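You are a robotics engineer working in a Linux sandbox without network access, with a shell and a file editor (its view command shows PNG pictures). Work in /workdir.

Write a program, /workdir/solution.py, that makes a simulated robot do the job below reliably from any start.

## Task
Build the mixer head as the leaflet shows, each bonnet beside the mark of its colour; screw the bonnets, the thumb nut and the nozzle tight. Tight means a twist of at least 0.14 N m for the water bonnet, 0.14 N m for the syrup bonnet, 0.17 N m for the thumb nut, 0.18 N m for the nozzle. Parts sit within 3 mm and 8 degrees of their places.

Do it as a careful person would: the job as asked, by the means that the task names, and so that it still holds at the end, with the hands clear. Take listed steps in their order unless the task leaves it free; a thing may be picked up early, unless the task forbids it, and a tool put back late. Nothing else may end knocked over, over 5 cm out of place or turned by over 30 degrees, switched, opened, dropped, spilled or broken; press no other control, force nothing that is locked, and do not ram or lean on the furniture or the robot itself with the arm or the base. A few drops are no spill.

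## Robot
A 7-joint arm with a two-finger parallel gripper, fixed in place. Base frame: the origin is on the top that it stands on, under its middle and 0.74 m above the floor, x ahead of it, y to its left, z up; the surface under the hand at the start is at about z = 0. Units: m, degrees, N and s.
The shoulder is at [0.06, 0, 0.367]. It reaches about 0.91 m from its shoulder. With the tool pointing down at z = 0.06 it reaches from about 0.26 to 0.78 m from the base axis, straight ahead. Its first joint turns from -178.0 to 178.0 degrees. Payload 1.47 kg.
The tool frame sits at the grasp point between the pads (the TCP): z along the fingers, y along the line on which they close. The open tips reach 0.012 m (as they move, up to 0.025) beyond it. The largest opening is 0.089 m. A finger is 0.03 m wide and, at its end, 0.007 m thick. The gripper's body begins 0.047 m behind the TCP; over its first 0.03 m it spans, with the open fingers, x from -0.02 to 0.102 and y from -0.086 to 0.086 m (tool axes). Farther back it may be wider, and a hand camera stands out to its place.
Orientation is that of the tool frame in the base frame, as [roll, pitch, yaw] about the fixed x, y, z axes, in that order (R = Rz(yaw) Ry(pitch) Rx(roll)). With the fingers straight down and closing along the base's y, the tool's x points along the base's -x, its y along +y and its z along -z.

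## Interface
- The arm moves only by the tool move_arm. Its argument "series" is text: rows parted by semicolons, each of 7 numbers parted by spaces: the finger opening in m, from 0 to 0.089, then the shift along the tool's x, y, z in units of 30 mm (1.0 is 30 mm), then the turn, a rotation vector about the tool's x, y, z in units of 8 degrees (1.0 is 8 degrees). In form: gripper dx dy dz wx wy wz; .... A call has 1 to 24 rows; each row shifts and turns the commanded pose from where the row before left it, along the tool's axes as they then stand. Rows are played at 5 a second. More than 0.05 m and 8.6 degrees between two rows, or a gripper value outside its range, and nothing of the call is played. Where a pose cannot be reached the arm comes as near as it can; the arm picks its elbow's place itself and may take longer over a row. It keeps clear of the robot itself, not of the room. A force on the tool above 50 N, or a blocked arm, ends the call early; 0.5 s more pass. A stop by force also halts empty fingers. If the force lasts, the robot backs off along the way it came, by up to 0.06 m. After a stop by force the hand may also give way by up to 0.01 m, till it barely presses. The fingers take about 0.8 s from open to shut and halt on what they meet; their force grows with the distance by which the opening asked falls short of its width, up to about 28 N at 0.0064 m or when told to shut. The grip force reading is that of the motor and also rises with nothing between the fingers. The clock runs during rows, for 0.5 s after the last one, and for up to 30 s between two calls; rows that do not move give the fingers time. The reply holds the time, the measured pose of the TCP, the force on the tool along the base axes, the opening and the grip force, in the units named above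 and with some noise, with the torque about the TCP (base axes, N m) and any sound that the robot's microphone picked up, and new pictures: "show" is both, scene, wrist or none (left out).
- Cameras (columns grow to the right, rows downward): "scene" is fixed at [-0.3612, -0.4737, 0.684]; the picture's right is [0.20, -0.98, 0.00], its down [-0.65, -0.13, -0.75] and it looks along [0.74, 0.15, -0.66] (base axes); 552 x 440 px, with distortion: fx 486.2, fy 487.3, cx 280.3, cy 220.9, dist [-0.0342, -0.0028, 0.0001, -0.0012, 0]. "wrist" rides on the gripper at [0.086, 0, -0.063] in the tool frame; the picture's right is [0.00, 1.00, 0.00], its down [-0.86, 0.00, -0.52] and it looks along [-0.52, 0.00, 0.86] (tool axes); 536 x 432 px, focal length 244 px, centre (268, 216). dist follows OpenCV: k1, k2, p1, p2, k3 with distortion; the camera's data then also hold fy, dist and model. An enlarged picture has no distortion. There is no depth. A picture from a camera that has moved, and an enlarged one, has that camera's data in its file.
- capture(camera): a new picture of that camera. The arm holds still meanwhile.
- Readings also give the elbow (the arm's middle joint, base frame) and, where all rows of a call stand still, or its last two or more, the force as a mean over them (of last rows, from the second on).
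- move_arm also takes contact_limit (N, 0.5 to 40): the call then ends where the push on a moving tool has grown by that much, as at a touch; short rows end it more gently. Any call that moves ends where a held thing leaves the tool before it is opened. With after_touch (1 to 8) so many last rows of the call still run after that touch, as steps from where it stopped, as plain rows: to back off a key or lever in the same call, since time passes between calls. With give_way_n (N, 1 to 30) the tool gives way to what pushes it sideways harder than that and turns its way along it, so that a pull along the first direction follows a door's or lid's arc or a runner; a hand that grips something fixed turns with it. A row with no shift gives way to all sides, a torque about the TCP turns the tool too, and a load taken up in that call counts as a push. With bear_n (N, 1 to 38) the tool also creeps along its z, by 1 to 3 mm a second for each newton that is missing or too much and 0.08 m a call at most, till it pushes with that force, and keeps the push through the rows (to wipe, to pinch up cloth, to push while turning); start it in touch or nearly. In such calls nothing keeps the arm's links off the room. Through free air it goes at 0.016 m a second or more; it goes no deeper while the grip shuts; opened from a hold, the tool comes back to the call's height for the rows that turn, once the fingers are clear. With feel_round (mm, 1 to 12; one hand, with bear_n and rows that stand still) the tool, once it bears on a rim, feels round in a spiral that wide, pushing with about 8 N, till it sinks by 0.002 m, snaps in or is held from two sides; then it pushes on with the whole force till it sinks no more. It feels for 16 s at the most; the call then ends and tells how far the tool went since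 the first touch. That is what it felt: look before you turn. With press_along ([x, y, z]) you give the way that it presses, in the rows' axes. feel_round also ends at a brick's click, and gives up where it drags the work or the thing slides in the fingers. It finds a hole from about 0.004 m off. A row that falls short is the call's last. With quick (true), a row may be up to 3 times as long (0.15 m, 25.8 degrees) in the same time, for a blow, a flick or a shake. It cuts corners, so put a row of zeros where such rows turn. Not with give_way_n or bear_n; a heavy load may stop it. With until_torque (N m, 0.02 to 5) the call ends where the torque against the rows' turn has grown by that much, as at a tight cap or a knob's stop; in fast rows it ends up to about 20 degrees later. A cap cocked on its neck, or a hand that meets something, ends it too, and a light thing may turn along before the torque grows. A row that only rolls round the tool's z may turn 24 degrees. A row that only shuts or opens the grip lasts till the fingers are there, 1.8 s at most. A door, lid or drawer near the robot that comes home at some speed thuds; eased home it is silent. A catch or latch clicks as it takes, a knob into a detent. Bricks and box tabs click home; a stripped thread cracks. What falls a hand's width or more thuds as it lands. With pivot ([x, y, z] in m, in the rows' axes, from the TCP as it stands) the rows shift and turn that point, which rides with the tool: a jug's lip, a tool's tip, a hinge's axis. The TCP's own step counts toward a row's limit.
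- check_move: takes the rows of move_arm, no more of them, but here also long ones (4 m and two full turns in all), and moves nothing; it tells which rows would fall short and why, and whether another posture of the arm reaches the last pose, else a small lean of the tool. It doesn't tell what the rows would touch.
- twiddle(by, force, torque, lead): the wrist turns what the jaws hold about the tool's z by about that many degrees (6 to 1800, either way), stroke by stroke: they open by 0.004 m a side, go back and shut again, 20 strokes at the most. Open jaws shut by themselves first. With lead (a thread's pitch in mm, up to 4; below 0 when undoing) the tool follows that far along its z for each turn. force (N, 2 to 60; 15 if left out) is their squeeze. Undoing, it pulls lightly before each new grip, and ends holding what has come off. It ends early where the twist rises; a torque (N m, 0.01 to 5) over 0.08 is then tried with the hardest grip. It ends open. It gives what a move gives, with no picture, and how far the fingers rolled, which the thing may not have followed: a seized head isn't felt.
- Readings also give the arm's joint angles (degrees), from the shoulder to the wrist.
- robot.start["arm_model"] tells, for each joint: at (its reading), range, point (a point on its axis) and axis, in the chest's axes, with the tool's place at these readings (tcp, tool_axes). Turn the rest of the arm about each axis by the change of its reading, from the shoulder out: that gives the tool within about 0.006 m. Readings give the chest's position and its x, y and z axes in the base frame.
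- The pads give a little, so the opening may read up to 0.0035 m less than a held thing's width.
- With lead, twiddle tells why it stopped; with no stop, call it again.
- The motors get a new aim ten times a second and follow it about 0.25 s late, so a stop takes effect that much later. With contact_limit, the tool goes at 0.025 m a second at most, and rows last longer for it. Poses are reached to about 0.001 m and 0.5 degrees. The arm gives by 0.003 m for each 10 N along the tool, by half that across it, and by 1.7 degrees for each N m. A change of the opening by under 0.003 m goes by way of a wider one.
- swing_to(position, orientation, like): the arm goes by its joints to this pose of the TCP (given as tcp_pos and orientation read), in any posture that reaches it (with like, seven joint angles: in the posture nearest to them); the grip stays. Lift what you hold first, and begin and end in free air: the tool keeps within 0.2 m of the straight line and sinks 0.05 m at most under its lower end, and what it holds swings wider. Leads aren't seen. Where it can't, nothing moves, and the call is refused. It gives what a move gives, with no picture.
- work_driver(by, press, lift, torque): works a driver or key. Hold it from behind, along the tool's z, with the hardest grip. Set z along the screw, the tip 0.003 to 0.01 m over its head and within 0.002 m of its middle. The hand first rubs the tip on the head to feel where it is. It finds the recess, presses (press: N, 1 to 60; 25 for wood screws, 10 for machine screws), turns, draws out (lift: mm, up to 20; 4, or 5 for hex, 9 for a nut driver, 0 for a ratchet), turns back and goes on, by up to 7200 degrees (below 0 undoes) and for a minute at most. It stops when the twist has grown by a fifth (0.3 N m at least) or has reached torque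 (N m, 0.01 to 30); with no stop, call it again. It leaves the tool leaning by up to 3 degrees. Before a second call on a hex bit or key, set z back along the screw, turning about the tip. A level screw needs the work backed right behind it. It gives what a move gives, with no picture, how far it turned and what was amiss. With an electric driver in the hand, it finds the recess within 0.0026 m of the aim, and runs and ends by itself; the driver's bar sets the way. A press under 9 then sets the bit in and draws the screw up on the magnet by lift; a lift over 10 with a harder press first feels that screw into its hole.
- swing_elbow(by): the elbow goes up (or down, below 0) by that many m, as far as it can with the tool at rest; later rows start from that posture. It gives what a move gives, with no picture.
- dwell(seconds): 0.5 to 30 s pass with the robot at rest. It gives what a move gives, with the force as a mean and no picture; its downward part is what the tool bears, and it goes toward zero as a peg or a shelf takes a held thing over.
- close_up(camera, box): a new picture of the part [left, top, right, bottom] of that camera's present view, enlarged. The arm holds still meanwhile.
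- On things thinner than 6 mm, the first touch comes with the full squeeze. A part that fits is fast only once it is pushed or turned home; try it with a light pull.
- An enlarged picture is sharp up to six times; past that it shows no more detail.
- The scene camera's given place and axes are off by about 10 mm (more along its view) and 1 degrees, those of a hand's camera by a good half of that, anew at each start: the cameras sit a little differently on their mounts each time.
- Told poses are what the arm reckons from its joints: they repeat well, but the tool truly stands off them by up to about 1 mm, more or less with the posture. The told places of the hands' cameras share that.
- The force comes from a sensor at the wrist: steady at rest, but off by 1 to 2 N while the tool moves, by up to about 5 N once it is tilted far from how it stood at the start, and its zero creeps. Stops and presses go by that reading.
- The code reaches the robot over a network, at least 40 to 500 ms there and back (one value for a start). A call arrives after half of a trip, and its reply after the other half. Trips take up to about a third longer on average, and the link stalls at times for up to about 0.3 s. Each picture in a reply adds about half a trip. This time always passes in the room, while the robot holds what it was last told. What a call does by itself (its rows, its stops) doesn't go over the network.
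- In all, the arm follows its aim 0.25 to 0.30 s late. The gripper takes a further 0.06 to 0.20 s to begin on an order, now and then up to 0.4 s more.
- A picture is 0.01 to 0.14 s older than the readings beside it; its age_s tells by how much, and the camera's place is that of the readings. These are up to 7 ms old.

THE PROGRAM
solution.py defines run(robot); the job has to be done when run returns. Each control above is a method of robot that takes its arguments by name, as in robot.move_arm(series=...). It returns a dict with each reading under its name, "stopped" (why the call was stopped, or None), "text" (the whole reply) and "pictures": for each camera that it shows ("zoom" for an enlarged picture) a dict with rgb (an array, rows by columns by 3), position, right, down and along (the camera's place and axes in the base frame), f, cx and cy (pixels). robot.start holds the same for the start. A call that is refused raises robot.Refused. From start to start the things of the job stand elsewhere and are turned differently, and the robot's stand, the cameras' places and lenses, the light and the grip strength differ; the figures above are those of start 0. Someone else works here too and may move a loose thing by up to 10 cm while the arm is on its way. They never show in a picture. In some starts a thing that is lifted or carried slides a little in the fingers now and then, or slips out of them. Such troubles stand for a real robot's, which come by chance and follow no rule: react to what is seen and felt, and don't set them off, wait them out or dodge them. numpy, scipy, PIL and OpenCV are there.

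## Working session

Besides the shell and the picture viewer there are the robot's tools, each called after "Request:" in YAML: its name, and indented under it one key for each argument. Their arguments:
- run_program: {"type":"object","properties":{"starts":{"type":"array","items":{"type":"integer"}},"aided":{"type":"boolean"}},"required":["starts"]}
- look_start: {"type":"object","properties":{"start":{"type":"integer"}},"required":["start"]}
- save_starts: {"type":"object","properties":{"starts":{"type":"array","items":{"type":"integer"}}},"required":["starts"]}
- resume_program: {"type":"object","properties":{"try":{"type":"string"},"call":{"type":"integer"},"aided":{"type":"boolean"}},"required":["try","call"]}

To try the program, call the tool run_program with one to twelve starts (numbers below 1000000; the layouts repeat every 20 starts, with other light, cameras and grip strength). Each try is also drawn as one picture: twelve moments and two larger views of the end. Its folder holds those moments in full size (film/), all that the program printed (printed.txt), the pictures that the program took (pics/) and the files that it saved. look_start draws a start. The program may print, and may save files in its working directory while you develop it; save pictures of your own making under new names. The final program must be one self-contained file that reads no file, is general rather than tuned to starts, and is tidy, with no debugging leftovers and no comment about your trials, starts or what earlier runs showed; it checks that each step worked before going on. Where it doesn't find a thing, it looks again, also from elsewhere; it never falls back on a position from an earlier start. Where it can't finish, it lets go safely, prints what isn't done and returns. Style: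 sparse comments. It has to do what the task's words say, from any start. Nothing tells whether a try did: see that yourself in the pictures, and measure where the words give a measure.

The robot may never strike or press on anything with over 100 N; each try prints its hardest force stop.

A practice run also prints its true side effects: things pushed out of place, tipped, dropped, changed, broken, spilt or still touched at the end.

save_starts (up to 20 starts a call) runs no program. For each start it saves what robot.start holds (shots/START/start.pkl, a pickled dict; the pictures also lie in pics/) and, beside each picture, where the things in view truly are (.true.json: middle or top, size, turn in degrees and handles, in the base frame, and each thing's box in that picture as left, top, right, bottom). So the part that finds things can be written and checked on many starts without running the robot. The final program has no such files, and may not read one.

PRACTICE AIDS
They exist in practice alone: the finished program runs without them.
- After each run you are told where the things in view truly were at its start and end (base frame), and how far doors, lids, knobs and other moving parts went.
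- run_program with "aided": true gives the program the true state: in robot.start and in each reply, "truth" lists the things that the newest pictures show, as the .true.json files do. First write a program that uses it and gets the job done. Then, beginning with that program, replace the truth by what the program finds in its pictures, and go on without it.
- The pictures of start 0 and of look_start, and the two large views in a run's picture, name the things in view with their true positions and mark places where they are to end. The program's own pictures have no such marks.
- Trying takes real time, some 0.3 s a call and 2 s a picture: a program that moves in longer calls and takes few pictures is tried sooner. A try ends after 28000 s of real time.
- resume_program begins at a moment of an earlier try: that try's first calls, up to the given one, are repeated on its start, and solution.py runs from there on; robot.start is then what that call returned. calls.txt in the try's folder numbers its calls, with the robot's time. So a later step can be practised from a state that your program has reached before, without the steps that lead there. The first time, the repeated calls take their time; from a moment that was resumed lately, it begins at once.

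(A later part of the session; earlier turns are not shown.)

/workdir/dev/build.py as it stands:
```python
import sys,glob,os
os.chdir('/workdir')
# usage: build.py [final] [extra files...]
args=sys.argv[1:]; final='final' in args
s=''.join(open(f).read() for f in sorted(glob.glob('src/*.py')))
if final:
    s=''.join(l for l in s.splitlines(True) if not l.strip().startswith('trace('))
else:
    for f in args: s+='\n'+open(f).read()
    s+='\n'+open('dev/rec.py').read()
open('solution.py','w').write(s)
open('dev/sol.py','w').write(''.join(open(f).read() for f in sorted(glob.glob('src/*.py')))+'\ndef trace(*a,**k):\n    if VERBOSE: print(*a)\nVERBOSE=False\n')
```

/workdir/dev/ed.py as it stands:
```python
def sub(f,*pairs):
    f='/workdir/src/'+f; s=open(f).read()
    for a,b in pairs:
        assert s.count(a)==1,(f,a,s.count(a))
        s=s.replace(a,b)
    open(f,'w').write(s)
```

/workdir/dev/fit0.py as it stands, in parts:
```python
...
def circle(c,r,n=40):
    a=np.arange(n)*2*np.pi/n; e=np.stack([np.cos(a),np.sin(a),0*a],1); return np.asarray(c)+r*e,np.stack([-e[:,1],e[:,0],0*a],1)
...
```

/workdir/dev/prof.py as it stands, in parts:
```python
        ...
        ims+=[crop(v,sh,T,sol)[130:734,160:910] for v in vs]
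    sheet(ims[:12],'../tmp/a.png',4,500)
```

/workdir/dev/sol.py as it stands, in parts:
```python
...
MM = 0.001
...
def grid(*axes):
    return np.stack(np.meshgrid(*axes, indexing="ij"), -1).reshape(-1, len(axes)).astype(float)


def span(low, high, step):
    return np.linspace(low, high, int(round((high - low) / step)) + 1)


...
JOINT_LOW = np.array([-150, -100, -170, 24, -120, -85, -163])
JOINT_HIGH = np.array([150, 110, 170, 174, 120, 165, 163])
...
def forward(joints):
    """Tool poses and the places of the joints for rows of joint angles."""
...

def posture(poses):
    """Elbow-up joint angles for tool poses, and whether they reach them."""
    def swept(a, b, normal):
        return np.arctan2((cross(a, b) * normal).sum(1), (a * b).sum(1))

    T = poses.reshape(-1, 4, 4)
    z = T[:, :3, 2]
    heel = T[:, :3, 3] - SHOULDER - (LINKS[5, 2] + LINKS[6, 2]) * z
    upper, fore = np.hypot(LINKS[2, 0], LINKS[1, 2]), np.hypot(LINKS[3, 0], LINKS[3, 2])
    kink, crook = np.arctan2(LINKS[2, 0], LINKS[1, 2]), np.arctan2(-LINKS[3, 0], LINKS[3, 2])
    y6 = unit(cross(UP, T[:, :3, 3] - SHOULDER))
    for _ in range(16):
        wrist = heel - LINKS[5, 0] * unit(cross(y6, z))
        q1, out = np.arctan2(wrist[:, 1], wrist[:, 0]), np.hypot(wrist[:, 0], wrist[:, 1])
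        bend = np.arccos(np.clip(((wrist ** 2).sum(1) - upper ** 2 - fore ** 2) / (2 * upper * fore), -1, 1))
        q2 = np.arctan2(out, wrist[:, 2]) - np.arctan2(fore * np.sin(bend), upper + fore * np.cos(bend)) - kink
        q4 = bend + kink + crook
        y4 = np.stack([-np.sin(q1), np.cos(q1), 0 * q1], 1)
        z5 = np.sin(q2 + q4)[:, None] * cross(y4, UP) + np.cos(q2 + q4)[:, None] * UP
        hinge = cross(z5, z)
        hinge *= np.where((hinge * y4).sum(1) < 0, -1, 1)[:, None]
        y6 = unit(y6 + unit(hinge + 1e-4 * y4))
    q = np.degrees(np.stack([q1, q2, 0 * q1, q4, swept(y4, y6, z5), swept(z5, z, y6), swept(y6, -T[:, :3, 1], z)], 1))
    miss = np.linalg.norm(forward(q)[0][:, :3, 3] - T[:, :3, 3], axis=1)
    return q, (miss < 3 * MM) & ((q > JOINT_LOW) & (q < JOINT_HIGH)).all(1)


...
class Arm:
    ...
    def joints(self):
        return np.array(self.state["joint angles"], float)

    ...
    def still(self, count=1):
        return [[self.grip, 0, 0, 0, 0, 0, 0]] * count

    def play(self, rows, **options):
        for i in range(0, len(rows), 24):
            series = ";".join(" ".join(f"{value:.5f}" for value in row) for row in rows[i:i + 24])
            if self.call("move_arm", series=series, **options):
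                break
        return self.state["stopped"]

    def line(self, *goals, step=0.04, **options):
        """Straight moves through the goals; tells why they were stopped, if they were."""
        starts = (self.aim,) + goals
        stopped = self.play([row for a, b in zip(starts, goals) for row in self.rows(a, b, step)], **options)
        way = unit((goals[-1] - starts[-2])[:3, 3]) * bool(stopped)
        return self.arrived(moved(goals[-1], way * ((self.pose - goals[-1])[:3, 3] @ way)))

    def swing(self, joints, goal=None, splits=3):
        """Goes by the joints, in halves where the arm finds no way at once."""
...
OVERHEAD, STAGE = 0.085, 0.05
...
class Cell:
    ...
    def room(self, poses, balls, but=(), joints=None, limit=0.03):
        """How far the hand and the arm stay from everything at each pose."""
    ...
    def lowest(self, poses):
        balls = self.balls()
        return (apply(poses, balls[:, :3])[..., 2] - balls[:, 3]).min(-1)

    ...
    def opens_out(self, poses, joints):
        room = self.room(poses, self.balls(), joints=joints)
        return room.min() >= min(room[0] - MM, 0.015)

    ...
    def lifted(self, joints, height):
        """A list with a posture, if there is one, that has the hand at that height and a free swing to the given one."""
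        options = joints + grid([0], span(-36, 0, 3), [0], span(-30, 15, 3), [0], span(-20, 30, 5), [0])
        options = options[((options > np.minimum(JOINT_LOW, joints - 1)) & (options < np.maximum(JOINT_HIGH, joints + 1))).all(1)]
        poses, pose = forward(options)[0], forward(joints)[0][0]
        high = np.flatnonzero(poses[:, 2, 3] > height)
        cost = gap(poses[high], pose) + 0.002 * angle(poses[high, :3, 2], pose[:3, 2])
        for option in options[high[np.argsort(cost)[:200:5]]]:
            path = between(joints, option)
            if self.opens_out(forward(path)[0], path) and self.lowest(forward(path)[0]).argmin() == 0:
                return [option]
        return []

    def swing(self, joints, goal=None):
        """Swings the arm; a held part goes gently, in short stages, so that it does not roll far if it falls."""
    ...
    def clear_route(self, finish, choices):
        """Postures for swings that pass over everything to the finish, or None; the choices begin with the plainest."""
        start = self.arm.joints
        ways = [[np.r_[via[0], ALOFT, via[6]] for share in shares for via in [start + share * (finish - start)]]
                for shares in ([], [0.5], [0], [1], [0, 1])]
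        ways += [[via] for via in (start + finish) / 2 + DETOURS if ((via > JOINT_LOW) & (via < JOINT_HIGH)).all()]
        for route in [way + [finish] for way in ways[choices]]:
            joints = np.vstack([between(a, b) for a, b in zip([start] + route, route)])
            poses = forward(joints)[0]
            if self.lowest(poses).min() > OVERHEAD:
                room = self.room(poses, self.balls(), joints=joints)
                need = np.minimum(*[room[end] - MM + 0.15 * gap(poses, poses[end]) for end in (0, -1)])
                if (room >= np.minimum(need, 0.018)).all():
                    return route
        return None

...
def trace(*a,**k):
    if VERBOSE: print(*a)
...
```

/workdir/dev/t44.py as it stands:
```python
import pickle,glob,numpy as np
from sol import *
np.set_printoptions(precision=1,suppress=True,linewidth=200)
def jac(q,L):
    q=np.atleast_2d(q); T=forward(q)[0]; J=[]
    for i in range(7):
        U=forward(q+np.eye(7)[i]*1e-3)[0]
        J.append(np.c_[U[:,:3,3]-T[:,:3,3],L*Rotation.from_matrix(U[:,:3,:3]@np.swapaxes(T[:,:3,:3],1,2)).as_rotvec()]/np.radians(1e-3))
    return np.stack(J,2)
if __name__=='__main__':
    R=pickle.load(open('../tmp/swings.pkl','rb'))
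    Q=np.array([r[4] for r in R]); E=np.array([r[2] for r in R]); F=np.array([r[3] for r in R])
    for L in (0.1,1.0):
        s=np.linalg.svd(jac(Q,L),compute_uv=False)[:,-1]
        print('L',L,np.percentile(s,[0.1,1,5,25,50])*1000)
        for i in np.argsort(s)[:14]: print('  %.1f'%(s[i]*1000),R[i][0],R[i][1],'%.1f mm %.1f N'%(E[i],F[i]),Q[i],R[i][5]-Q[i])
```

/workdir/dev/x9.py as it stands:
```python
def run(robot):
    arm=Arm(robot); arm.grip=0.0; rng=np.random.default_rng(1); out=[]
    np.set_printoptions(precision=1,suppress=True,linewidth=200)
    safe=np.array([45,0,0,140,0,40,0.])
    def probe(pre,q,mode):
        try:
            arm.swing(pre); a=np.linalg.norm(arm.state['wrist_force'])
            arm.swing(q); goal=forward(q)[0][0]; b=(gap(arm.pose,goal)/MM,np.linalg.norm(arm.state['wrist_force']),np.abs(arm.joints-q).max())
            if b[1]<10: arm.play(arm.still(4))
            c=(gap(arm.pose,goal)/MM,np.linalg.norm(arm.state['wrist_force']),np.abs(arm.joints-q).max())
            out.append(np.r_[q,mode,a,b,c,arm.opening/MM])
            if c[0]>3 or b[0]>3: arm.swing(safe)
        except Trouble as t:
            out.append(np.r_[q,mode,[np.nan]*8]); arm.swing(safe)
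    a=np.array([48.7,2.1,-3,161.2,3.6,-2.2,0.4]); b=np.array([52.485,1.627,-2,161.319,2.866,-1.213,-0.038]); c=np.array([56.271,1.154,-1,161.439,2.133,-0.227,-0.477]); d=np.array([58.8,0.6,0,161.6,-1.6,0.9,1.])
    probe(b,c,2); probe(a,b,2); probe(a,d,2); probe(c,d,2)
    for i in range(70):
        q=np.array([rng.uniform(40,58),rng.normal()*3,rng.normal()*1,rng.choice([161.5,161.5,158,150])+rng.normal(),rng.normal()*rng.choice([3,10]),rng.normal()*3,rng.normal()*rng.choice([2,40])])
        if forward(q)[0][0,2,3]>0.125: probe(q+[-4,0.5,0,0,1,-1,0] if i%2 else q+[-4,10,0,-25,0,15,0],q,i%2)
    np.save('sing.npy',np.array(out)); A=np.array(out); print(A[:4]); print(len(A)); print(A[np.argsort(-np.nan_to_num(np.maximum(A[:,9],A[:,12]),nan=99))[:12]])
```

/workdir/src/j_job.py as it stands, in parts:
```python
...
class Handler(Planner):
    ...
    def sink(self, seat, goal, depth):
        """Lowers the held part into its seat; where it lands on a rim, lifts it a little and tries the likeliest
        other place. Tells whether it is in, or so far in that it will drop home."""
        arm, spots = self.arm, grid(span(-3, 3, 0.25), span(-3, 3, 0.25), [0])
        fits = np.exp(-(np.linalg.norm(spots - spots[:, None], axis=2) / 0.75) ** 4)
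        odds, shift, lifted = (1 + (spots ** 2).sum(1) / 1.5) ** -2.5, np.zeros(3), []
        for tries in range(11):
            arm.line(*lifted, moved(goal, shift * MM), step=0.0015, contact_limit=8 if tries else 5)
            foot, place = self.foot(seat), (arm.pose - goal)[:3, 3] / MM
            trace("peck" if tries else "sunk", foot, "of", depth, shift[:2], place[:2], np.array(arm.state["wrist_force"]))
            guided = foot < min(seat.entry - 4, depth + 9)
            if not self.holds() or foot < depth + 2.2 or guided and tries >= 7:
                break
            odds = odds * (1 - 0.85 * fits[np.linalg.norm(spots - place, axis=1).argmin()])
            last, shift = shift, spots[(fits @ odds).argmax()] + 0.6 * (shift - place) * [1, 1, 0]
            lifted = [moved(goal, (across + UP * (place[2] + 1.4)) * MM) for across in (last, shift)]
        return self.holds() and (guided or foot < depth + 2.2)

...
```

```bash
cd /workdir; cat > dev/t45.py <<'EOF'
import numpy as np,glob,sys
from t44 import *
A=np.vstack([np.load(f) for r in sys.argv[1:] for f in glob.glob('../runs/%s_*/sing.npy'%r)])
A=A[~np.isnan(A[:,9])]
bad=np.maximum(A[:,9],A[:,12]); s=np.linalg.svd(jac(A[:,:7],0.1),compute_uv=False)[:,-1]*1000
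print(len(A),(bad>3).sum())
for i in np.argsort(-np.hypot(A[:,1],A[:,5])):
    if bad[i]>2.5: print('q2 %.1f q4 %.0f q5 %.1f q6 %.1f q7 %.0f m%d  %.1f mm s %.1f'%(*A[i,[1,3,4,5,6,7]],bad[i],s[i]))
import cv2
im=np.full((500,1500,3),255,np.uint8)
for k,(a,b,sa,sb) in enumerate(((1,5,14,14),(4,5,5,14),(1,4,14,5))):
    cv2.line(im,(500*k+250,0),(500*k+250,500),(200,200,200)); cv2.line(im,(500*k,250),(500*k+500,250),(200,200,200))
    for t in range(-40,41,5): cv2.circle(im,(500*k+250+t*sa if abs(t*sa)<250 else -9,250),1,(0,0,0),-1); cv2.circle(im,(500*k+250,250-t*sb),1,(0,0,0),-1)
    cv2.putText(im,'q%d (right) vs q%d (up), ticks 5'%(a+1,b+1),(500*k+5,15),0,0.5,(0,0,0))
    for r,e in zip(A,bad): cv2.circle(im,(int(500*k+250+np.clip(r[a]*sa,-245,245)),int(250-np.clip(r[b]*sb,-245,245))),4,(0,0,255) if e>5 else (0,160,255) if e>2.5 else (0,160,0),-1 if e>2.5 else 1)
cv2.imwrite('../tmp/a.png',im)
EOF
cd dev; python3 t45.py 023 | head -30
cd ..; python3 - <<'EOF'
s=open('dev/x9.py').read()
a=s.index("    a=np.array([48.7"); b=s.index("    np.save")
s=s[:a]+'''    arm.swing(safe)
    for i in range(400):
        q=np.array([rng.uniform(15,45),rng.normal()*rng.choice([3,7,12]),rng.normal()*2,rng.choice([170,165,161.5,158,150,140])+rng.normal(),rng.normal()*rng.choice([5,20,45]),rng.normal()*rng.choice([3,6,10]),rng.normal()*40])
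        if forward(q)[0][0,2,3]>0.125 and len(out)<210 and arm.opening>0.01: probe(q+[-4,10,0,-25,0,15,0] if i%2 else q+[0,0,0,-3,0,15,0],q,i%2)
    np.save('sing.npy',np.array(out)); print(len(out))
'''
s=s.replace("safe=np.array([45,","safe=np.array([35,").replace("if b[1]<10: arm.play(arm.still(4))","if b[1]<6 and b[0]<4: arm.play(arm.still(8))")
open('dev/x9.py','w').write(s)
EOF
python3 dev/build.py dev/x9.py
```

```text
71 20
q2 -2.4 q4 158 q5 -4.2 q6 -5.0 q7 3 m1  25.4 mm s 2.5
q2 -0.4 q4 161 q5 0.5 q6 -5.0 q7 33 m0  106.9 mm s 0.8
q2 2.0 q4 150 q5 0.3 q6 -3.7 q7 -27 m0  19.7 mm s 3.2
q2 -0.3 q4 151 q5 1.9 q6 -3.6 q7 2 m1  57.2 mm s 3.0
q2 -1.9 q4 161 q5 -3.1 q6 -2.8 q7 -0 m0  17.1 mm s 3.2
q2 1.1 q4 149 q5 5.6 q6 -2.9 q7 -1 m0  49.8 mm s 3.7
q2 2.5 q4 151 q5 4.5 q6 -1.6 q7 23 m0  26.6 mm s 4.8
q2 -0.3 q4 162 q5 -5.1 q6 2.7 q7 13 m1  108.1 mm s 7.2
q2 0.1 q4 150 q5 0.4 q6 -2.7 q7 -0 m1  45.1 mm s 3.8
q2 -2.3 q4 161 q5 -0.8 q6 -0.6 q7 -68 m0  3.7 mm s 5.0
q2 2.0 q4 162 q5 1.3 q6 -0.7 q7 -35 m0  22.7 mm s 4.4
q2 0.8 q4 162 q5 1.8 q6 -2.0 q7 -10 m0  246.1 mm s 3.1
q2 1.6 q4 161 q5 2.9 q6 -1.2 q7 -0 m2  38.7 mm s 3.9
q2 -0.7 q4 150 q5 -3.5 q6 -1.8 q7 -2 m1  86.0 mm s 4.6
q2 -1.3 q4 158 q5 6.4 q6 -1.1 q7 82 m1  48.9 mm s 4.5
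q2 -1.5 q4 162 q5 -1.2 q6 -0.5 q7 -34 m1  82.6 mm s 4.7
q2 1.2 q4 161 q5 2.1 q6 -0.2 q7 -0 m2  97.3 mm s 4.6
q2 0.6 q4 162 q5 -1.6 q6 0.9 q7 1 m2  9.0 mm s 5.5
q2 0.8 q4 160 q5 0.6 q6 0.7 q7 2 m1  11.3 mm s 5.5
q2 -0.7 q4 158 q5 -11.7 q6 -0.6 q7 -1 m1  41.5 mm s 4.9
```

Request:
resume_program:
  try: "021_start1015"
  call: 57
  aided: true

```text
start 1015: the program ran to its end; ended at 1097 s after 519 calls; force stops 1, the hardest at 53 N; side effects: mh bonnet on the floor; picture: runs/024_start1015/film.png
truly, at the start (base frame, m): ceramic sleeve middle [0.338, 0.271, 0.009], turned 132.0 degrees; flow piston middle [0.563, 0.161, 0.022], turned 59.0 degrees; spring middle [0.517, 0.146, 0.01], turned -38.0 degrees; solenoid coil middle [0.735, 0.361, 0.015], turned -8.0 degrees; ceramic sleeve middle [0.142, 0.271, 0.017], turned -143.0 degrees; flow piston middle [0.276, 0.41, 0.022], turned 72.0 degrees; solenoid coil middle [0.612, 0.237, 0.015], turned 171.0 degrees; coil yoke middle [0.74, 0.479, 0.022], turned 45.0 degrees; nozzle seal middle [0.655, 0.403, 0.023], turned 45.0 degrees; diffuser middle [0.453, 0.484, 0.021], turned 33.0 degrees; water bonnet middle [0.32, 0.014, 0.041], turned 151.0 degrees; syrup bonnet middle [0.445, 0.08, 0.041], turned 5.0 degrees; thumb nut middle [0.584, 0.308, 0.008], turned -22.0 degrees; nozzle middle [0.376, 0.424, 0.035], turned 176.0 degrees; regulator parts board middle [0.327, 0.098, 0.006], turned 42.0 degrees
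truly, at the end (base frame, m): ceramic sleeve middle [-0.049, 0.451, 0.009], turned 157.0 degrees; flow piston middle [0.563, 0.161, 0.022], turned 59.0 degrees; spring middle [0.517, 0.146, 0.01], turned -38.0 degrees; solenoid coil middle [0.735, 0.361, 0.015], turned -8.0 degrees; ceramic sleeve middle [0.142, 0.271, 0.017], turned -143.0 degrees; flow piston middle [0.276, 0.41, 0.022], turned 72.0 degrees; spring middle [0.258, -0.03, 0.01], turned 68.0 degrees; solenoid coil middle [0.612, 0.237, 0.015], turned 171.0 degrees; coil yoke middle [0.74, 0.479, 0.022], turned 45.0 degrees; nozzle seal middle [0.655, 0.403, 0.023], turned 45.0 degrees; diffuser middle [0.453, 0.484, 0.021], turned 33.0 degrees; water bonnet middle [0.32, 0.014, 0.041], turned 151.0 degrees; syrup bonnet middle [0.471, -0.109, -0.723], turned 164.0 degrees; thumb nut middle [0.584, 0.308, 0.008], turned -22.0 degrees; nozzle middle [0.376, 0.424, 0.035], turned 176.0 degrees; regulator parts board middle [0.327, 0.098, 0.006], turned 42.0 degrees
146
real 1535 cpu 2 pics 0
```

```bash
cd /workdir; cp tmp/final_020.py solution.py; cd dev; python3 t45.py 023 024 | head -16
```

```text
217 33
q2 -2.4 q4 158 q5 -4.2 q6 -5.0 q7 3 m1  25.4 mm s 2.5
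q2 1.8 q4 157 q5 -6.2 q6 -5.1 q7 7 m1  96.7 mm s 1.8
q2 3.2 q4 150 q5 5.1 q6 -4.1 q7 -0 m0  9.2 mm s 3.5
q2 -2.9 q4 139 q5 12.8 q6 -4.3 q7 -2 m0  71.3 mm s 4.2
q2 -0.4 q4 161 q5 0.5 q6 -5.0 q7 33 m0  106.9 mm s 0.8
q2 2.0 q4 150 q5 0.3 q6 -3.7 q7 -27 m0  19.7 mm s 3.2
q2 -1.0 q4 149 q5 -4.1 q6 -3.8 q7 56 m0  20.8 mm s 3.2
q2 0.4 q4 158 q5 -1.7 q6 -3.7 q7 11 m1  14.5 mm s 2.2
q2 3.1 q4 141 q5 -8.7 q6 -1.9 q7 -21 m0  4.2 mm s 5.5
q2 -0.3 q4 151 q5 1.9 q6 -3.6 q7 2 m1  57.2 mm s 3.0
q2 -1.3 q4 140 q5 -13.2 q6 -3.2 q7 -5 m0  83.7 mm s 4.3
q2 1.7 q4 158 q5 14.6 q6 -3.0 q7 57 m0  81.6 mm s 3.1
q2 -1.9 q4 161 q5 -3.1 q6 -2.8 q7 -0 m0  17.1 mm s 3.2
q2 -2.7 q4 169 q5 -4.6 q6 -1.6 q7 38 m0  14.9 mm s 3.7
q2 1.1 q4 149 q5 5.6 q6 -2.9 q7 -1 m0  49.8 mm s 3.7
```

View /workdir/tmp/a.png

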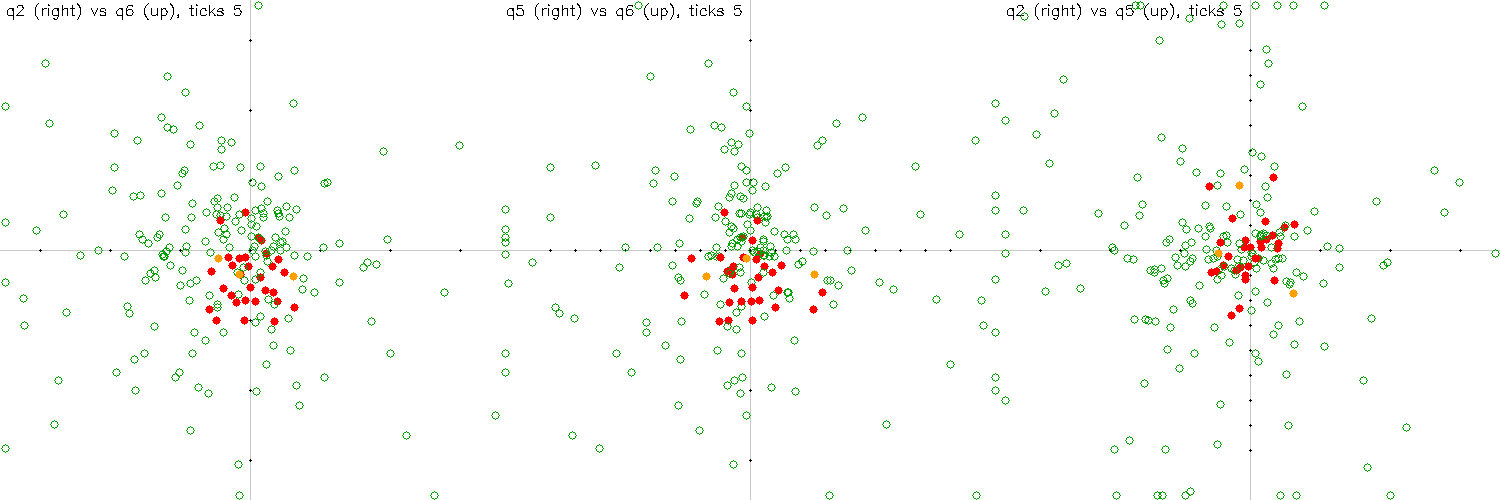

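```bash
cd /workdir/dev; cat > t46.py <<'EOF'
import glob,pickle
from t44 import *
R=[]
for d in sorted(glob.glob('../runs/01[3-9]_*')+glob.glob('../runs/021_*')):
    try: log=pickle.load(open(d+'/log.pkl','rb'))
    except Exception: continue
    k=0
    for l in log:
        if l[0] in('call','refused'): k+=1
        if l[0]=='call' and l[1] in('swing_to','move_arm'):
            s=l[3]
            if s['gripper_force']>15 and s['opening']>0.004: R.append((d[8:],k,l[1][:4],np.linalg.norm(s['wrist_force']),np.array(s['joint angles'])))
Q=np.array([r[4] for r in R]); s=np.linalg.svd(jac(Q,0.1),compute_uv=False)[:,-1]*1000
e=(Q[:,1]/6)**2+((Q[:,5]+3)/8)**2+(Q[:,4]/40)**2
print(len(R),'in ellipsoid',(e<1).sum())
seen=set()
for i in np.argsort(s):
    if (s[i]<8 or e[i]<1.5) and (R[i][0],R[i][1]//15) not in seen:
        seen.add((R[i][0],R[i][1]//15)); print('s %.1f e %.1f'%(s[i],e[i]),*R[i][:3],'%.1f N'%R[i][3],Q[i])
A=np.vstack([np.load(f) for f in glob.glob('../runs/02[34]_*/sing.npy')]); A=A[~np.isnan(A[:,9])]
bad=np.maximum(A[:,9],A[:,12]); s=np.linalg.svd(jac(A[:,:7],0.1),compute_uv=False)[:,-1]*1000; e=(A[:,1]/6)**2+((A[:,5]+3)/8)**2+(A[:,4]/40)**2
print('probe: max e of bad',e[bad>2.5].max(),'max s',s[bad>2.5].max())
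for i in np.flatnonzero((e>0.8)&(s<7)): print('s %.1f e %.1f %.1f mm'%(s[i],e[i],bad[i]),A[i,1:6])
EOF
python3 t46.py | cut -c1-130
```

```text
7569 in ellipsoid 5
s 2.3 e 2.3 015_start109 261 swin 0.6 N [  3.8   1.3  -1.2 159.3  59.3  -5.3 -13. ]
s 2.3 e 5.6 017_start104 398 swin 1.0 N [-74.2   8.3   7.5 147.9 -67.2 -10.4  47.1]
s 2.5 e 4.1 018_start106 265 swin 1.3 N [ 55.4   2.1  -1.6 155.3  64.5 -12.4 -21.1]
s 2.5 e 0.1 021_start1015 59 swin 37.2 N [ 52.7   1.4   3.7 162.5  -1.7  -2.8   2.9]
s 2.9 e 4.6 019_start204 402 swin 1.3 N [-70.4   6.6   3.7 150.9 -60.4 -11.5  40.6]
s 3.0 e 4.3 015_start109 346 swin 0.8 N [-38.    6.    1.9 152.1 -58.8 -11.7  39.6]
s 3.2 e 5.2 014_start9 34 swin 0.9 N [-62.5   5.9  -1.7 151.9 -64.6 -13.1 135.3]
s 3.3 e 0.2 019_start215 61 swin 1.3 N [ 48.3   2.2  -2.  161.    6.1  -2.4  -2.1]
s 3.3 e 4.0 018_start109 344 swin 1.7 N [-38.4   5.6   3.  152.9 -54.6 -11.9  36. ]
s 3.3 e 5.2 013_start4 481 swin 0.5 N [-68.7   7.6   1.8 149.9 -60.9 -12.2  41. ]
s 3.4 e 3.0 019_start200 306 swin 1.4 N [-68.4  -4.9   0.5 157.5 -60.7  -5.  -80.8]
s 3.6 e 28.0 017_start107 413 swin 2.2 N [-37.8  27.7   2.9 129.4 -82.5 -15.6  50. ]
s 3.8 e 12.4 017_start107 237 swin 1.5 N [-21.4  16.   -2.7 131.6  73.  -14.3 -22.2]
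s 3.8 e 442.9 017_start116 112 move 1.4 N [ -72.8   89.6    3.6   27.1   13.6  115.6 -160.4]
s 4.0 e 8.4 017_start114 133 swin 0.8 N [ -2.9   7.3   0.1 148.2 -84.1 -15.7  54.6]
s 4.1 e 25.2 015_start107 448 swin 2.5 N [-35.3  24.9  -0.6 130.1 -88.4 -17.   56.2]
s 4.2 e 7.6 021_start1015 217 swin 1.2 N [ 16.9   9.9  -1.2 145.  -66.6 -14.5   1.2]
s 4.6 e 5.2 015_start107 474 swin 2.5 N [-32.3  10.5   3.  145.5 -52.8  -8.3  39.6]
s 5.0 e 2.5 019_start215 405 swin 0.3 N [ 31.1   6.7   4.1 152.6 -28.4  -9.7  19.5]
s 5.6 e 10.7 015_start102 622 move 0.8 N [-94.2  15.4  -0.2 140.2 -61.  -13.7  12.7]
s 5.7 e 10.7 015_start101 399 swin 1.7 N [ 14.2  16.9   1.5 133.9 -62.3  -7.8  37.1]
s 5.7 e 10.4 019_start207 260 swin 1.0 N [-25.6  12.5   1.3 141.2  68.4 -17.2  -6.2]
s 5.9 e 4.4 014_start9 29 swin 0.6 N [-65.7  -2.5  16.6 159.6 -82.   -1.   86.2]
s 6.0 e 11.5 021_start1014 277 swin 1.0 N [ -1.1  16.5  -0.2 137.2 -59.5 -13.5   2.6]
s 6.1 e 6.6 015_start101 261 swin 1.6 N [-35.2   4.6   1.8 159.5 -68.  -17.2  -2.4]
s 6.1 e 3.1 015_start107 274 swin 0.6 N [-21.    3.7  -5.6 143.9  66.2  -1.7  -9.1]
s 6.2 e 4.2 019_start207 448 swin 1.2 N [-30.2   9.7   3.1 148.9 -35.9 -10.   24.5]
s 6.2 e 18.4 019_start207 422 swin 0.8 N [-37.8  20.4   0.8 140.2 -74.1 -17.8  39.8]
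s 6.6 e 3.2 015_start106 263 swin 1.9 N [ 23.8  -4.5  14.7 154.1  64.4  -1.  -36.7]
s 6.6 e 4.7 021_start1015 619 swin 1.2 N [ 35.5  11.   -0.9 146.1 -36.7  -8.7  27.7]
s 7.0 e 6.8 017_start100 260 swin 0.8 N [ -67.3   -6.8   -6.4  167.4  -58.9  -17.6 -136.6]
s 7.3 e 1.9 018_start105 246 swin 0.6 N [-19.2   6.7  -2.9 156.2  27.4   0.  -60.9]
s 7.6 e 29.1 015_start107 452 move 2.3 N [-30.4  27.7  -5.3 132.6 -73.5 -19.8  42.2]
s 7.9 e 3.4 019_start206 267 swin 0.7 N [ 49.   -7.2   3.3 156.8  53.2   0.6  -5.9]
s 7.9 e 352.1 018_start118 102 move 0.4 N [ 47.4  83.9   0.5  32.3 -21.3  97.  -30.5]
probe: max e of bad 0.5292495201556396 max s 7.151024496063518
s 0.7 e 1.5 1.4 mm [  1.1  -1.  150.6  40.1  -8.2]
s 6.7 e 1.1 0.7 mm [ -5.7   0.5 158.9 -15.5  -1.1]
s 2.3 e 5.2 0.9 mm [ -1.9   1.4 162.2  88.8  -5.9]
s 3.2 e 0.9 0.9 mm [  1.3   0.3 156.3  37.3  -3.5]
s 5.5 e 1.4 0.6 mm [ -5.3   1.7 169.6  -1.4  -9.1]
s 4.2 e 1.1 0.4 mm [ -2.3   0.4 140.2 -38.9  -4.1]
s 7.0 e 2.3 0.9 mm [  8.7   3.4 140.8 -13.7  -5.1]
s 3.6 e 1.9 0.4 mm [ -4.3  -3.2 164.4  46.4  -3.6]
s 6.4 e 0.9 0.5 mm [ -4.8  -2.9 149.5  20.3  -1.4]
s 3.5 e 1.6 1.2 mm [ -5.    1.6 150.3 -23.6  -8.7]
s 4.6 e 0.9 1.4 mm [  3.7   3.  150.3  28.7  -2.9]
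s 3.9 e 0.8 0.9 mm [  0.5  -1.7 165.8   9.2 -10.1]
s 6.3 e 2.4 0.9 mm [ -8.3   2.6 149.9 -13.9  -7.8]
s 3.5 e 5.0 0.9 mm [ -8.2   0.1 171.5  61.5 -10. ]
s 4.8 e 2.4 0.8 mm [  0.4  -1.7 158.4  62.3  -2.1]
s 6.0 e 3.0 0.5 mm [ -8.6   0.1 157.6 -38.   -4.5]
s 3.6 e 1.0 0.7 mm [  2.8  -0.1 137.9 -35.2  -4.9]
s 4.7 e 2.0 1.0 mm [ -4.3  -0.7 161.2 -48.4  -2.4]
s 4.8 e 4.7 0.7 mm [ 10.1   1.6 147.4 -50.2  -7.4]
s 6.4 e 3.5 1.3 mm [ -6.3  -2.9 163.1 -60.5  -0.3]
s 2.3 e 10.5 0.5 mm [  -9.5   -0.9  157.7 -109.1   -8.7]
s 5.6 e 2.1 0.5 mm [ -4.2   1.3 160.7 -10.1 -12.9]
s 5.9 e 1.4 0.4 mm [ -6.8   0.1 165.7  -4.4  -5.4]
s 6.2 e 0.9 0.5 mm [ -5.   -2.7 139.5  17.7  -2.5]
s 4.0 e 1.5 0.9 mm [  3.5  -3.7 150.9 -14.3 -11.1]
s 3.4 e 0.8 0.3 mm [ -4.    1.5 170.6 -20.8  -5.9]
s 3.3 e 1.0 0.9 mm [  3.3  -0.1 150.   -4.4  -9.7]
s 5.4 e 2.3 0.9 mm [ -7.6  -2.4 162.2 -26.7  -7.4]
s 1.1 e 4.7 0.4 mm [  5.3   0.1 158.2  72.9  -9.1]
s 5.0 e 1.1 0.5 mm [ -3.    2.9 170.3  -2.  -10.2]
s 4.0 e 1.1 1.3 mm [ -3.7  -2.1 162.3   4.4  -9.8]
s 6.8 e 1.4 0.6 mm [ -6.8  -0.1 161.5 -14.3  -2. ]
s 6.5 e 1.1 0.7 mm [  6.4   0.9 149.7   0.4  -2.3]
```

```bash
cd /workdir/dev; python3 - <<'EOF'
from ed import sub
sub('a_base.py',('''def posture(poses):
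''','''def steadiness(joints):
    """Under 1 where shoulder and wrist are both stretched straight; there the arm shakes when it holds something."""
    return np.linalg.norm((joints[:, [1, 4, 5]] - [0, 0, -3]) / [6, 40, 8], axis=1)


def steady(path):
    return steadiness(path).min() >= min(0.85, steadiness(path)[0] - 0.05)


def posture(poses):
'''),("return q, (miss < 3 * MM) & ((q > JOINT_LOW) & (q < JOINT_HIGH)).all(1)","return q, (miss < 3 * MM) & ((q > JOINT_LOW) & (q < JOINT_HIGH)).all(1) & (steadiness(q) > 1)"))
sub('h_cell.py',("return room.min() >= min(room[0] - MM, 0.015)","return room.min() >= min(room[0] - MM, 0.015) and steady(joints)"),
("high = np.flatnonzero(poses[:, 2, 3] > height)","high = np.flatnonzero((poses[:, 2, 3] > height) & (steadiness(options) > 1))"),
("if self.lowest(poses).min() > OVERHEAD:","if self.lowest(poses).min() > OVERHEAD and steady(joints):"))
EOF
cat > t47.py <<'EOF'
import glob,re,numpy as np
from sol import grid,span
S=[]
for f in sorted(glob.glob('../runs/01[7-9]_*/trace.txt')+glob.glob('../runs/021_*/trace.txt')):
    cur=None
    for l in open(f):
        if '=====' in l: kind=l.split('===== ')[1].strip()
        m=re.search(r'\] (sunk|peck) (\S+) of (\S+) \[(.*?)\] \[(.*?)\]',l)
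        if m:
            if m[1]=='sunk': cur=[]; S.append((f[8:21],kind,cur))
            cur.append((float(m[2]),float(m[3]),*map(float,m[5].split())))
n=np.array([len(s[2]) for s in S]); print(len(S),np.bincount(n))
spots=grid(span(-3,3,.25),span(-3,3,.25)); fits=np.exp(-(np.linalg.norm(spots-spots[:,None],axis=2)/.75)**4)
tot={}
for name,kind,seq in S:
    seq=np.array(seq)
    if len(seq)<3: continue
    ok=seq[-1,0]<seq[0,0]-3; res=[]
    if ok:
        last=np.flatnonzero(seq[:,0]<seq[0,0]-3)[0]
        if last<2: continue
        for k in (0,2,4,8):
            ll=[]
            for j in range(2,last+1):
                odds=(1+(spots**2).sum(1)/1.5)**-2.5; d=np.linalg.norm(spots-seq[:j,None,2:],axis=2)
                odds=odds*np.prod(1-.85*np.exp(-(d/.75)**4),0)*np.exp(k*(seq[:j,0]-seq[:j,0].mean())@np.minimum(d,2.2))
                ll.append(np.log((fits@odds)[np.linalg.norm(spots-seq[last,2:],axis=1).argmin()]/odds.sum()))
            res.append(np.mean(ll)); tot.setdefault(k,[]).append(np.mean(ll))
    print(name,kind[:8],(seq[:,0]-seq[0,0]).round(1).tolist(),np.round(res,1))
print({k:np.mean(v).round(2) for k,v in tot.items()})
EOF
cd ..; python3 dev/build.py; cp tmp/final_020.py solution.py; cd dev; python3 t47.py | cut -c1-140
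```

```text
596 [  0 525  46   7   4   2   1   2   2   0   0   6   0   0   0   0   1]
017_start100/ diffuser [0.0, 0.8, 1.5, -9.2] [-2.1 -1.9 -1.8 -1.8]
017_start102/ sleeve [0.0, 0.0, -16.6] [-2.1 -2.1 -2.1 -2.1]
017_start102/ spring [0.0, -0.1, 0.0, -0.1, -8.1] [-1.7 -1.8 -1.8 -1.9]
017_start102/ coil [0.0, 0.5, 0.3, 0.0, 1.8, 0.5, 1.9, -37.9] [-2.6 -1.8 -1.5 -1.3]
017_start102/ thumb nu [0.0, -1.3, -0.1, -0.2, -6.4] [-4.2 -2.8 -2.3 -2.2]
017_start111/ sleeve [0.0, 0.2, 0.1, -16.2] [-2.  -2.  -1.9 -1.8]
017_start114/ water bo [0.0, 0.4, 0.1, -0.0, 0.3, 0.2, 0.3, 0.1] []
017_start119/ sleeve [0.0, 0.1, -0.2, 0.0, -0.4, -0.2, -0.2, -0.3, -0.5, -0.6, 0.1, -0.4, 0.2, -0.4, -0.6, -0.1] []
018_start107/ coil [0.0, 0.8, 0.5, 1.5, 1.7, -37.6] [-2.4 -1.7 -1.5 -1.3]
018_start110/ sleeve [0.0, 0.1, -0.1, -0.1, 0.0, -0.2, -0.2, -0.1, -0.1, -0.1, -0.4] []
018_start110/ sleeve [0.0, 0.2, 0.2, 0.1, -0.4, -0.1, -0.2, 0.1, 0.1, -0.1, -0.1] []
019_start200/ syrup bo [0.0, 0.0, -5.2] [-2. -2. -2. -2.]
019_start204/ diffuser [0.0, -0.2, -10.0] [-2.1 -2.1 -2.1 -2.2]
019_start208/ water bo [0.0, 1.0, 0.9, 0.8, 0.9, 0.6, -4.3] [-2.7 -1.6 -1.  -0.5]
019_start208/ coil [0.0, 1.6, -0.4, 0.1, 0.3, 1.4, -38.3] [-2.5 -1.  -0.6 -0.4]
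019_start208/ coil [0.0, 0.4, 0.5, -37.7] [-2.2 -2.  -1.8 -1.7]
019_start208/ yoke [0.0, 0.5, -14.0] [-1.8 -1.5 -1.3 -0.9]
019_start215/ yoke [0.0, -0.1, -2.4] []
021_start1002 sleeve [0.0, 0.3, 0.5, -17.1] [-2.  -1.9 -1.8 -1.6]
021_start1002 yoke [0.0, 0.9, -13.9] [-1.8 -1.2 -0.9 -0.4]
021_start1002 thumb nu [0.0, -1.0, 0.0, 0.2, -0.7, -0.5, 0.0, -0.6, 0.2, 0.1, 0.1] []
021_start1002 thumb nu [0.0, 0.0, -1.7, 0.0, -0.9, -0.1, -1.0, -0.1, -1.0, -0.1, 0.0] []
021_start1015 sleeve [0.0, 0.4, 0.2, 0.1, 0.3, 0.2, 0.2, 0.1, 0.2, 0.2, 0.0] []
021_start1015 sleeve [0.0, 0.2, 0.1, 0.1, 0.2, 0.2, 0.1, 0.3, 0.1, 0.1, 0.1] []
{0: np.float64(-2.29), 2: np.float64(-1.82), 4: np.float64(-1.61), 8: np.float64(-1.48)}
```

```bash
cd /workdir/dev; python3 - <<'EOF'
from ed import sub
sub('j_job.py',('''        other place. Tells whether it is in, or so far in that it will drop home."""''',
'''        other place, toward where it sank deepest. Tells whether it is in, or so far in that it will drop home."""'''),
("odds, shift, lifted = (1 + (spots ** 2).sum(1) / 1.5) ** -2.5, np.zeros(3), []","odds, shift, lifted, feet, aways = (1 + (spots ** 2).sum(1) / 1.5) ** -2.5, np.zeros(3), [], [], []"),
('''            odds = odds * (1 - 0.85 * fits[np.linalg.norm(spots - place, axis=1).argmin()])
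            last, shift = shift, spots[(fits @ odds).argmax()] + 0.6 * (shift - place) * [1, 1, 0]
''','''            feet.append(foot)
            aways.append(np.minimum(np.linalg.norm((spots - place)[:, :2], axis=1), 2.2))
            odds = odds * (1 - 0.85 * fits[np.linalg.norm(spots - place, axis=1).argmin()])
            chamfer = np.exp(5 * np.clip(feet - np.mean(feet), -1.5, 1.5) @ aways)
            last, shift = shift, spots[(fits @ (odds * chamfer)).argmax()] + 0.6 * (shift - place) * [1, 1, 0]
'''))
EOF
cd ..; python3 dev/build.py; cat dev/t38.py; ls -la tmp/*38* 2>/dev/null; python3 -c "
import numpy as np
feet=[1.0,2.0]; aways=[np.ones(3),np.arange(3.)]
print(np.exp(5*np.clip(feet-np.mean(feet),-1.5,1.5)@aways))"
```

```text
"""plan every step of good runs: t38.py part(0/1)"""
from state import *
import sys,re,sol
from t28 import solve_
runs={}
for d in sorted(glob.glob('/workdir/runs/01[578]_start1??/trace.txt')):
    txt=open(d).read(); n=d.split('/')[-2]
    if txt.count('=====')==15 or n[-3:] not in runs: runs[n[-3:]]=(n,txt)
for key in sorted(runs)[int(sys.argv[1])::2]:
    name,txt=runs[key]; marks=[int(m) for m in re.findall(r'\[(\d+) p\d+ \d+s\] =====',txt)]; o=[]
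    for i,m in enumerate(marks):
        r,b,S=builder(name,m); seat=S[i]; c=[t for t in b.loose() if t.kind is seat.kind]
        if not c: o.append('-'); continue
        t=min(c,key=lambda t:gap(t.pose,seat.pose(0))); s=solve_(b,t,seat)
        if s.count('/')>1 or 'FAIL' in s or float(s.split('/')[-1])>2: o.append(seat.kind.name[:6]+':'+s)
    print(key,' | '.join(o),flush=True)
-rw-r--r-- 1 agent agent 363 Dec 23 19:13 tmp/drop_2_38.pkl
[ 0.082085    1.         12.18249396]
```

```bash
cd /workdir/dev; (timeout 560 python3 t38.py 0 > ../tmp/r0.txt 2>&1 & timeout 560 python3 t38.py 1 > ../tmp/r1.txt 2>&1; wait); sort ../tmp/r0.txt ../tmp/r1.txt | cut -c1-200
```

```text
100 
101 
102 
103 spring: nU0/0.0 0/0.6
104 
105 piston: U0/1.1 0/0.0 | piston: U0/1.0 0/0.0
106 
107 
108 syrup : R0/0.1 0/1.0
109 
110 
111 
112 
113 
114 
115 sleeve: R0/0.1 0/0.7
116 
117 piston: U0/0.8 0/0.0
118 
119 spring: R1/0.8 0/0.6 | spring: nU0/0.0 0/0.4
```

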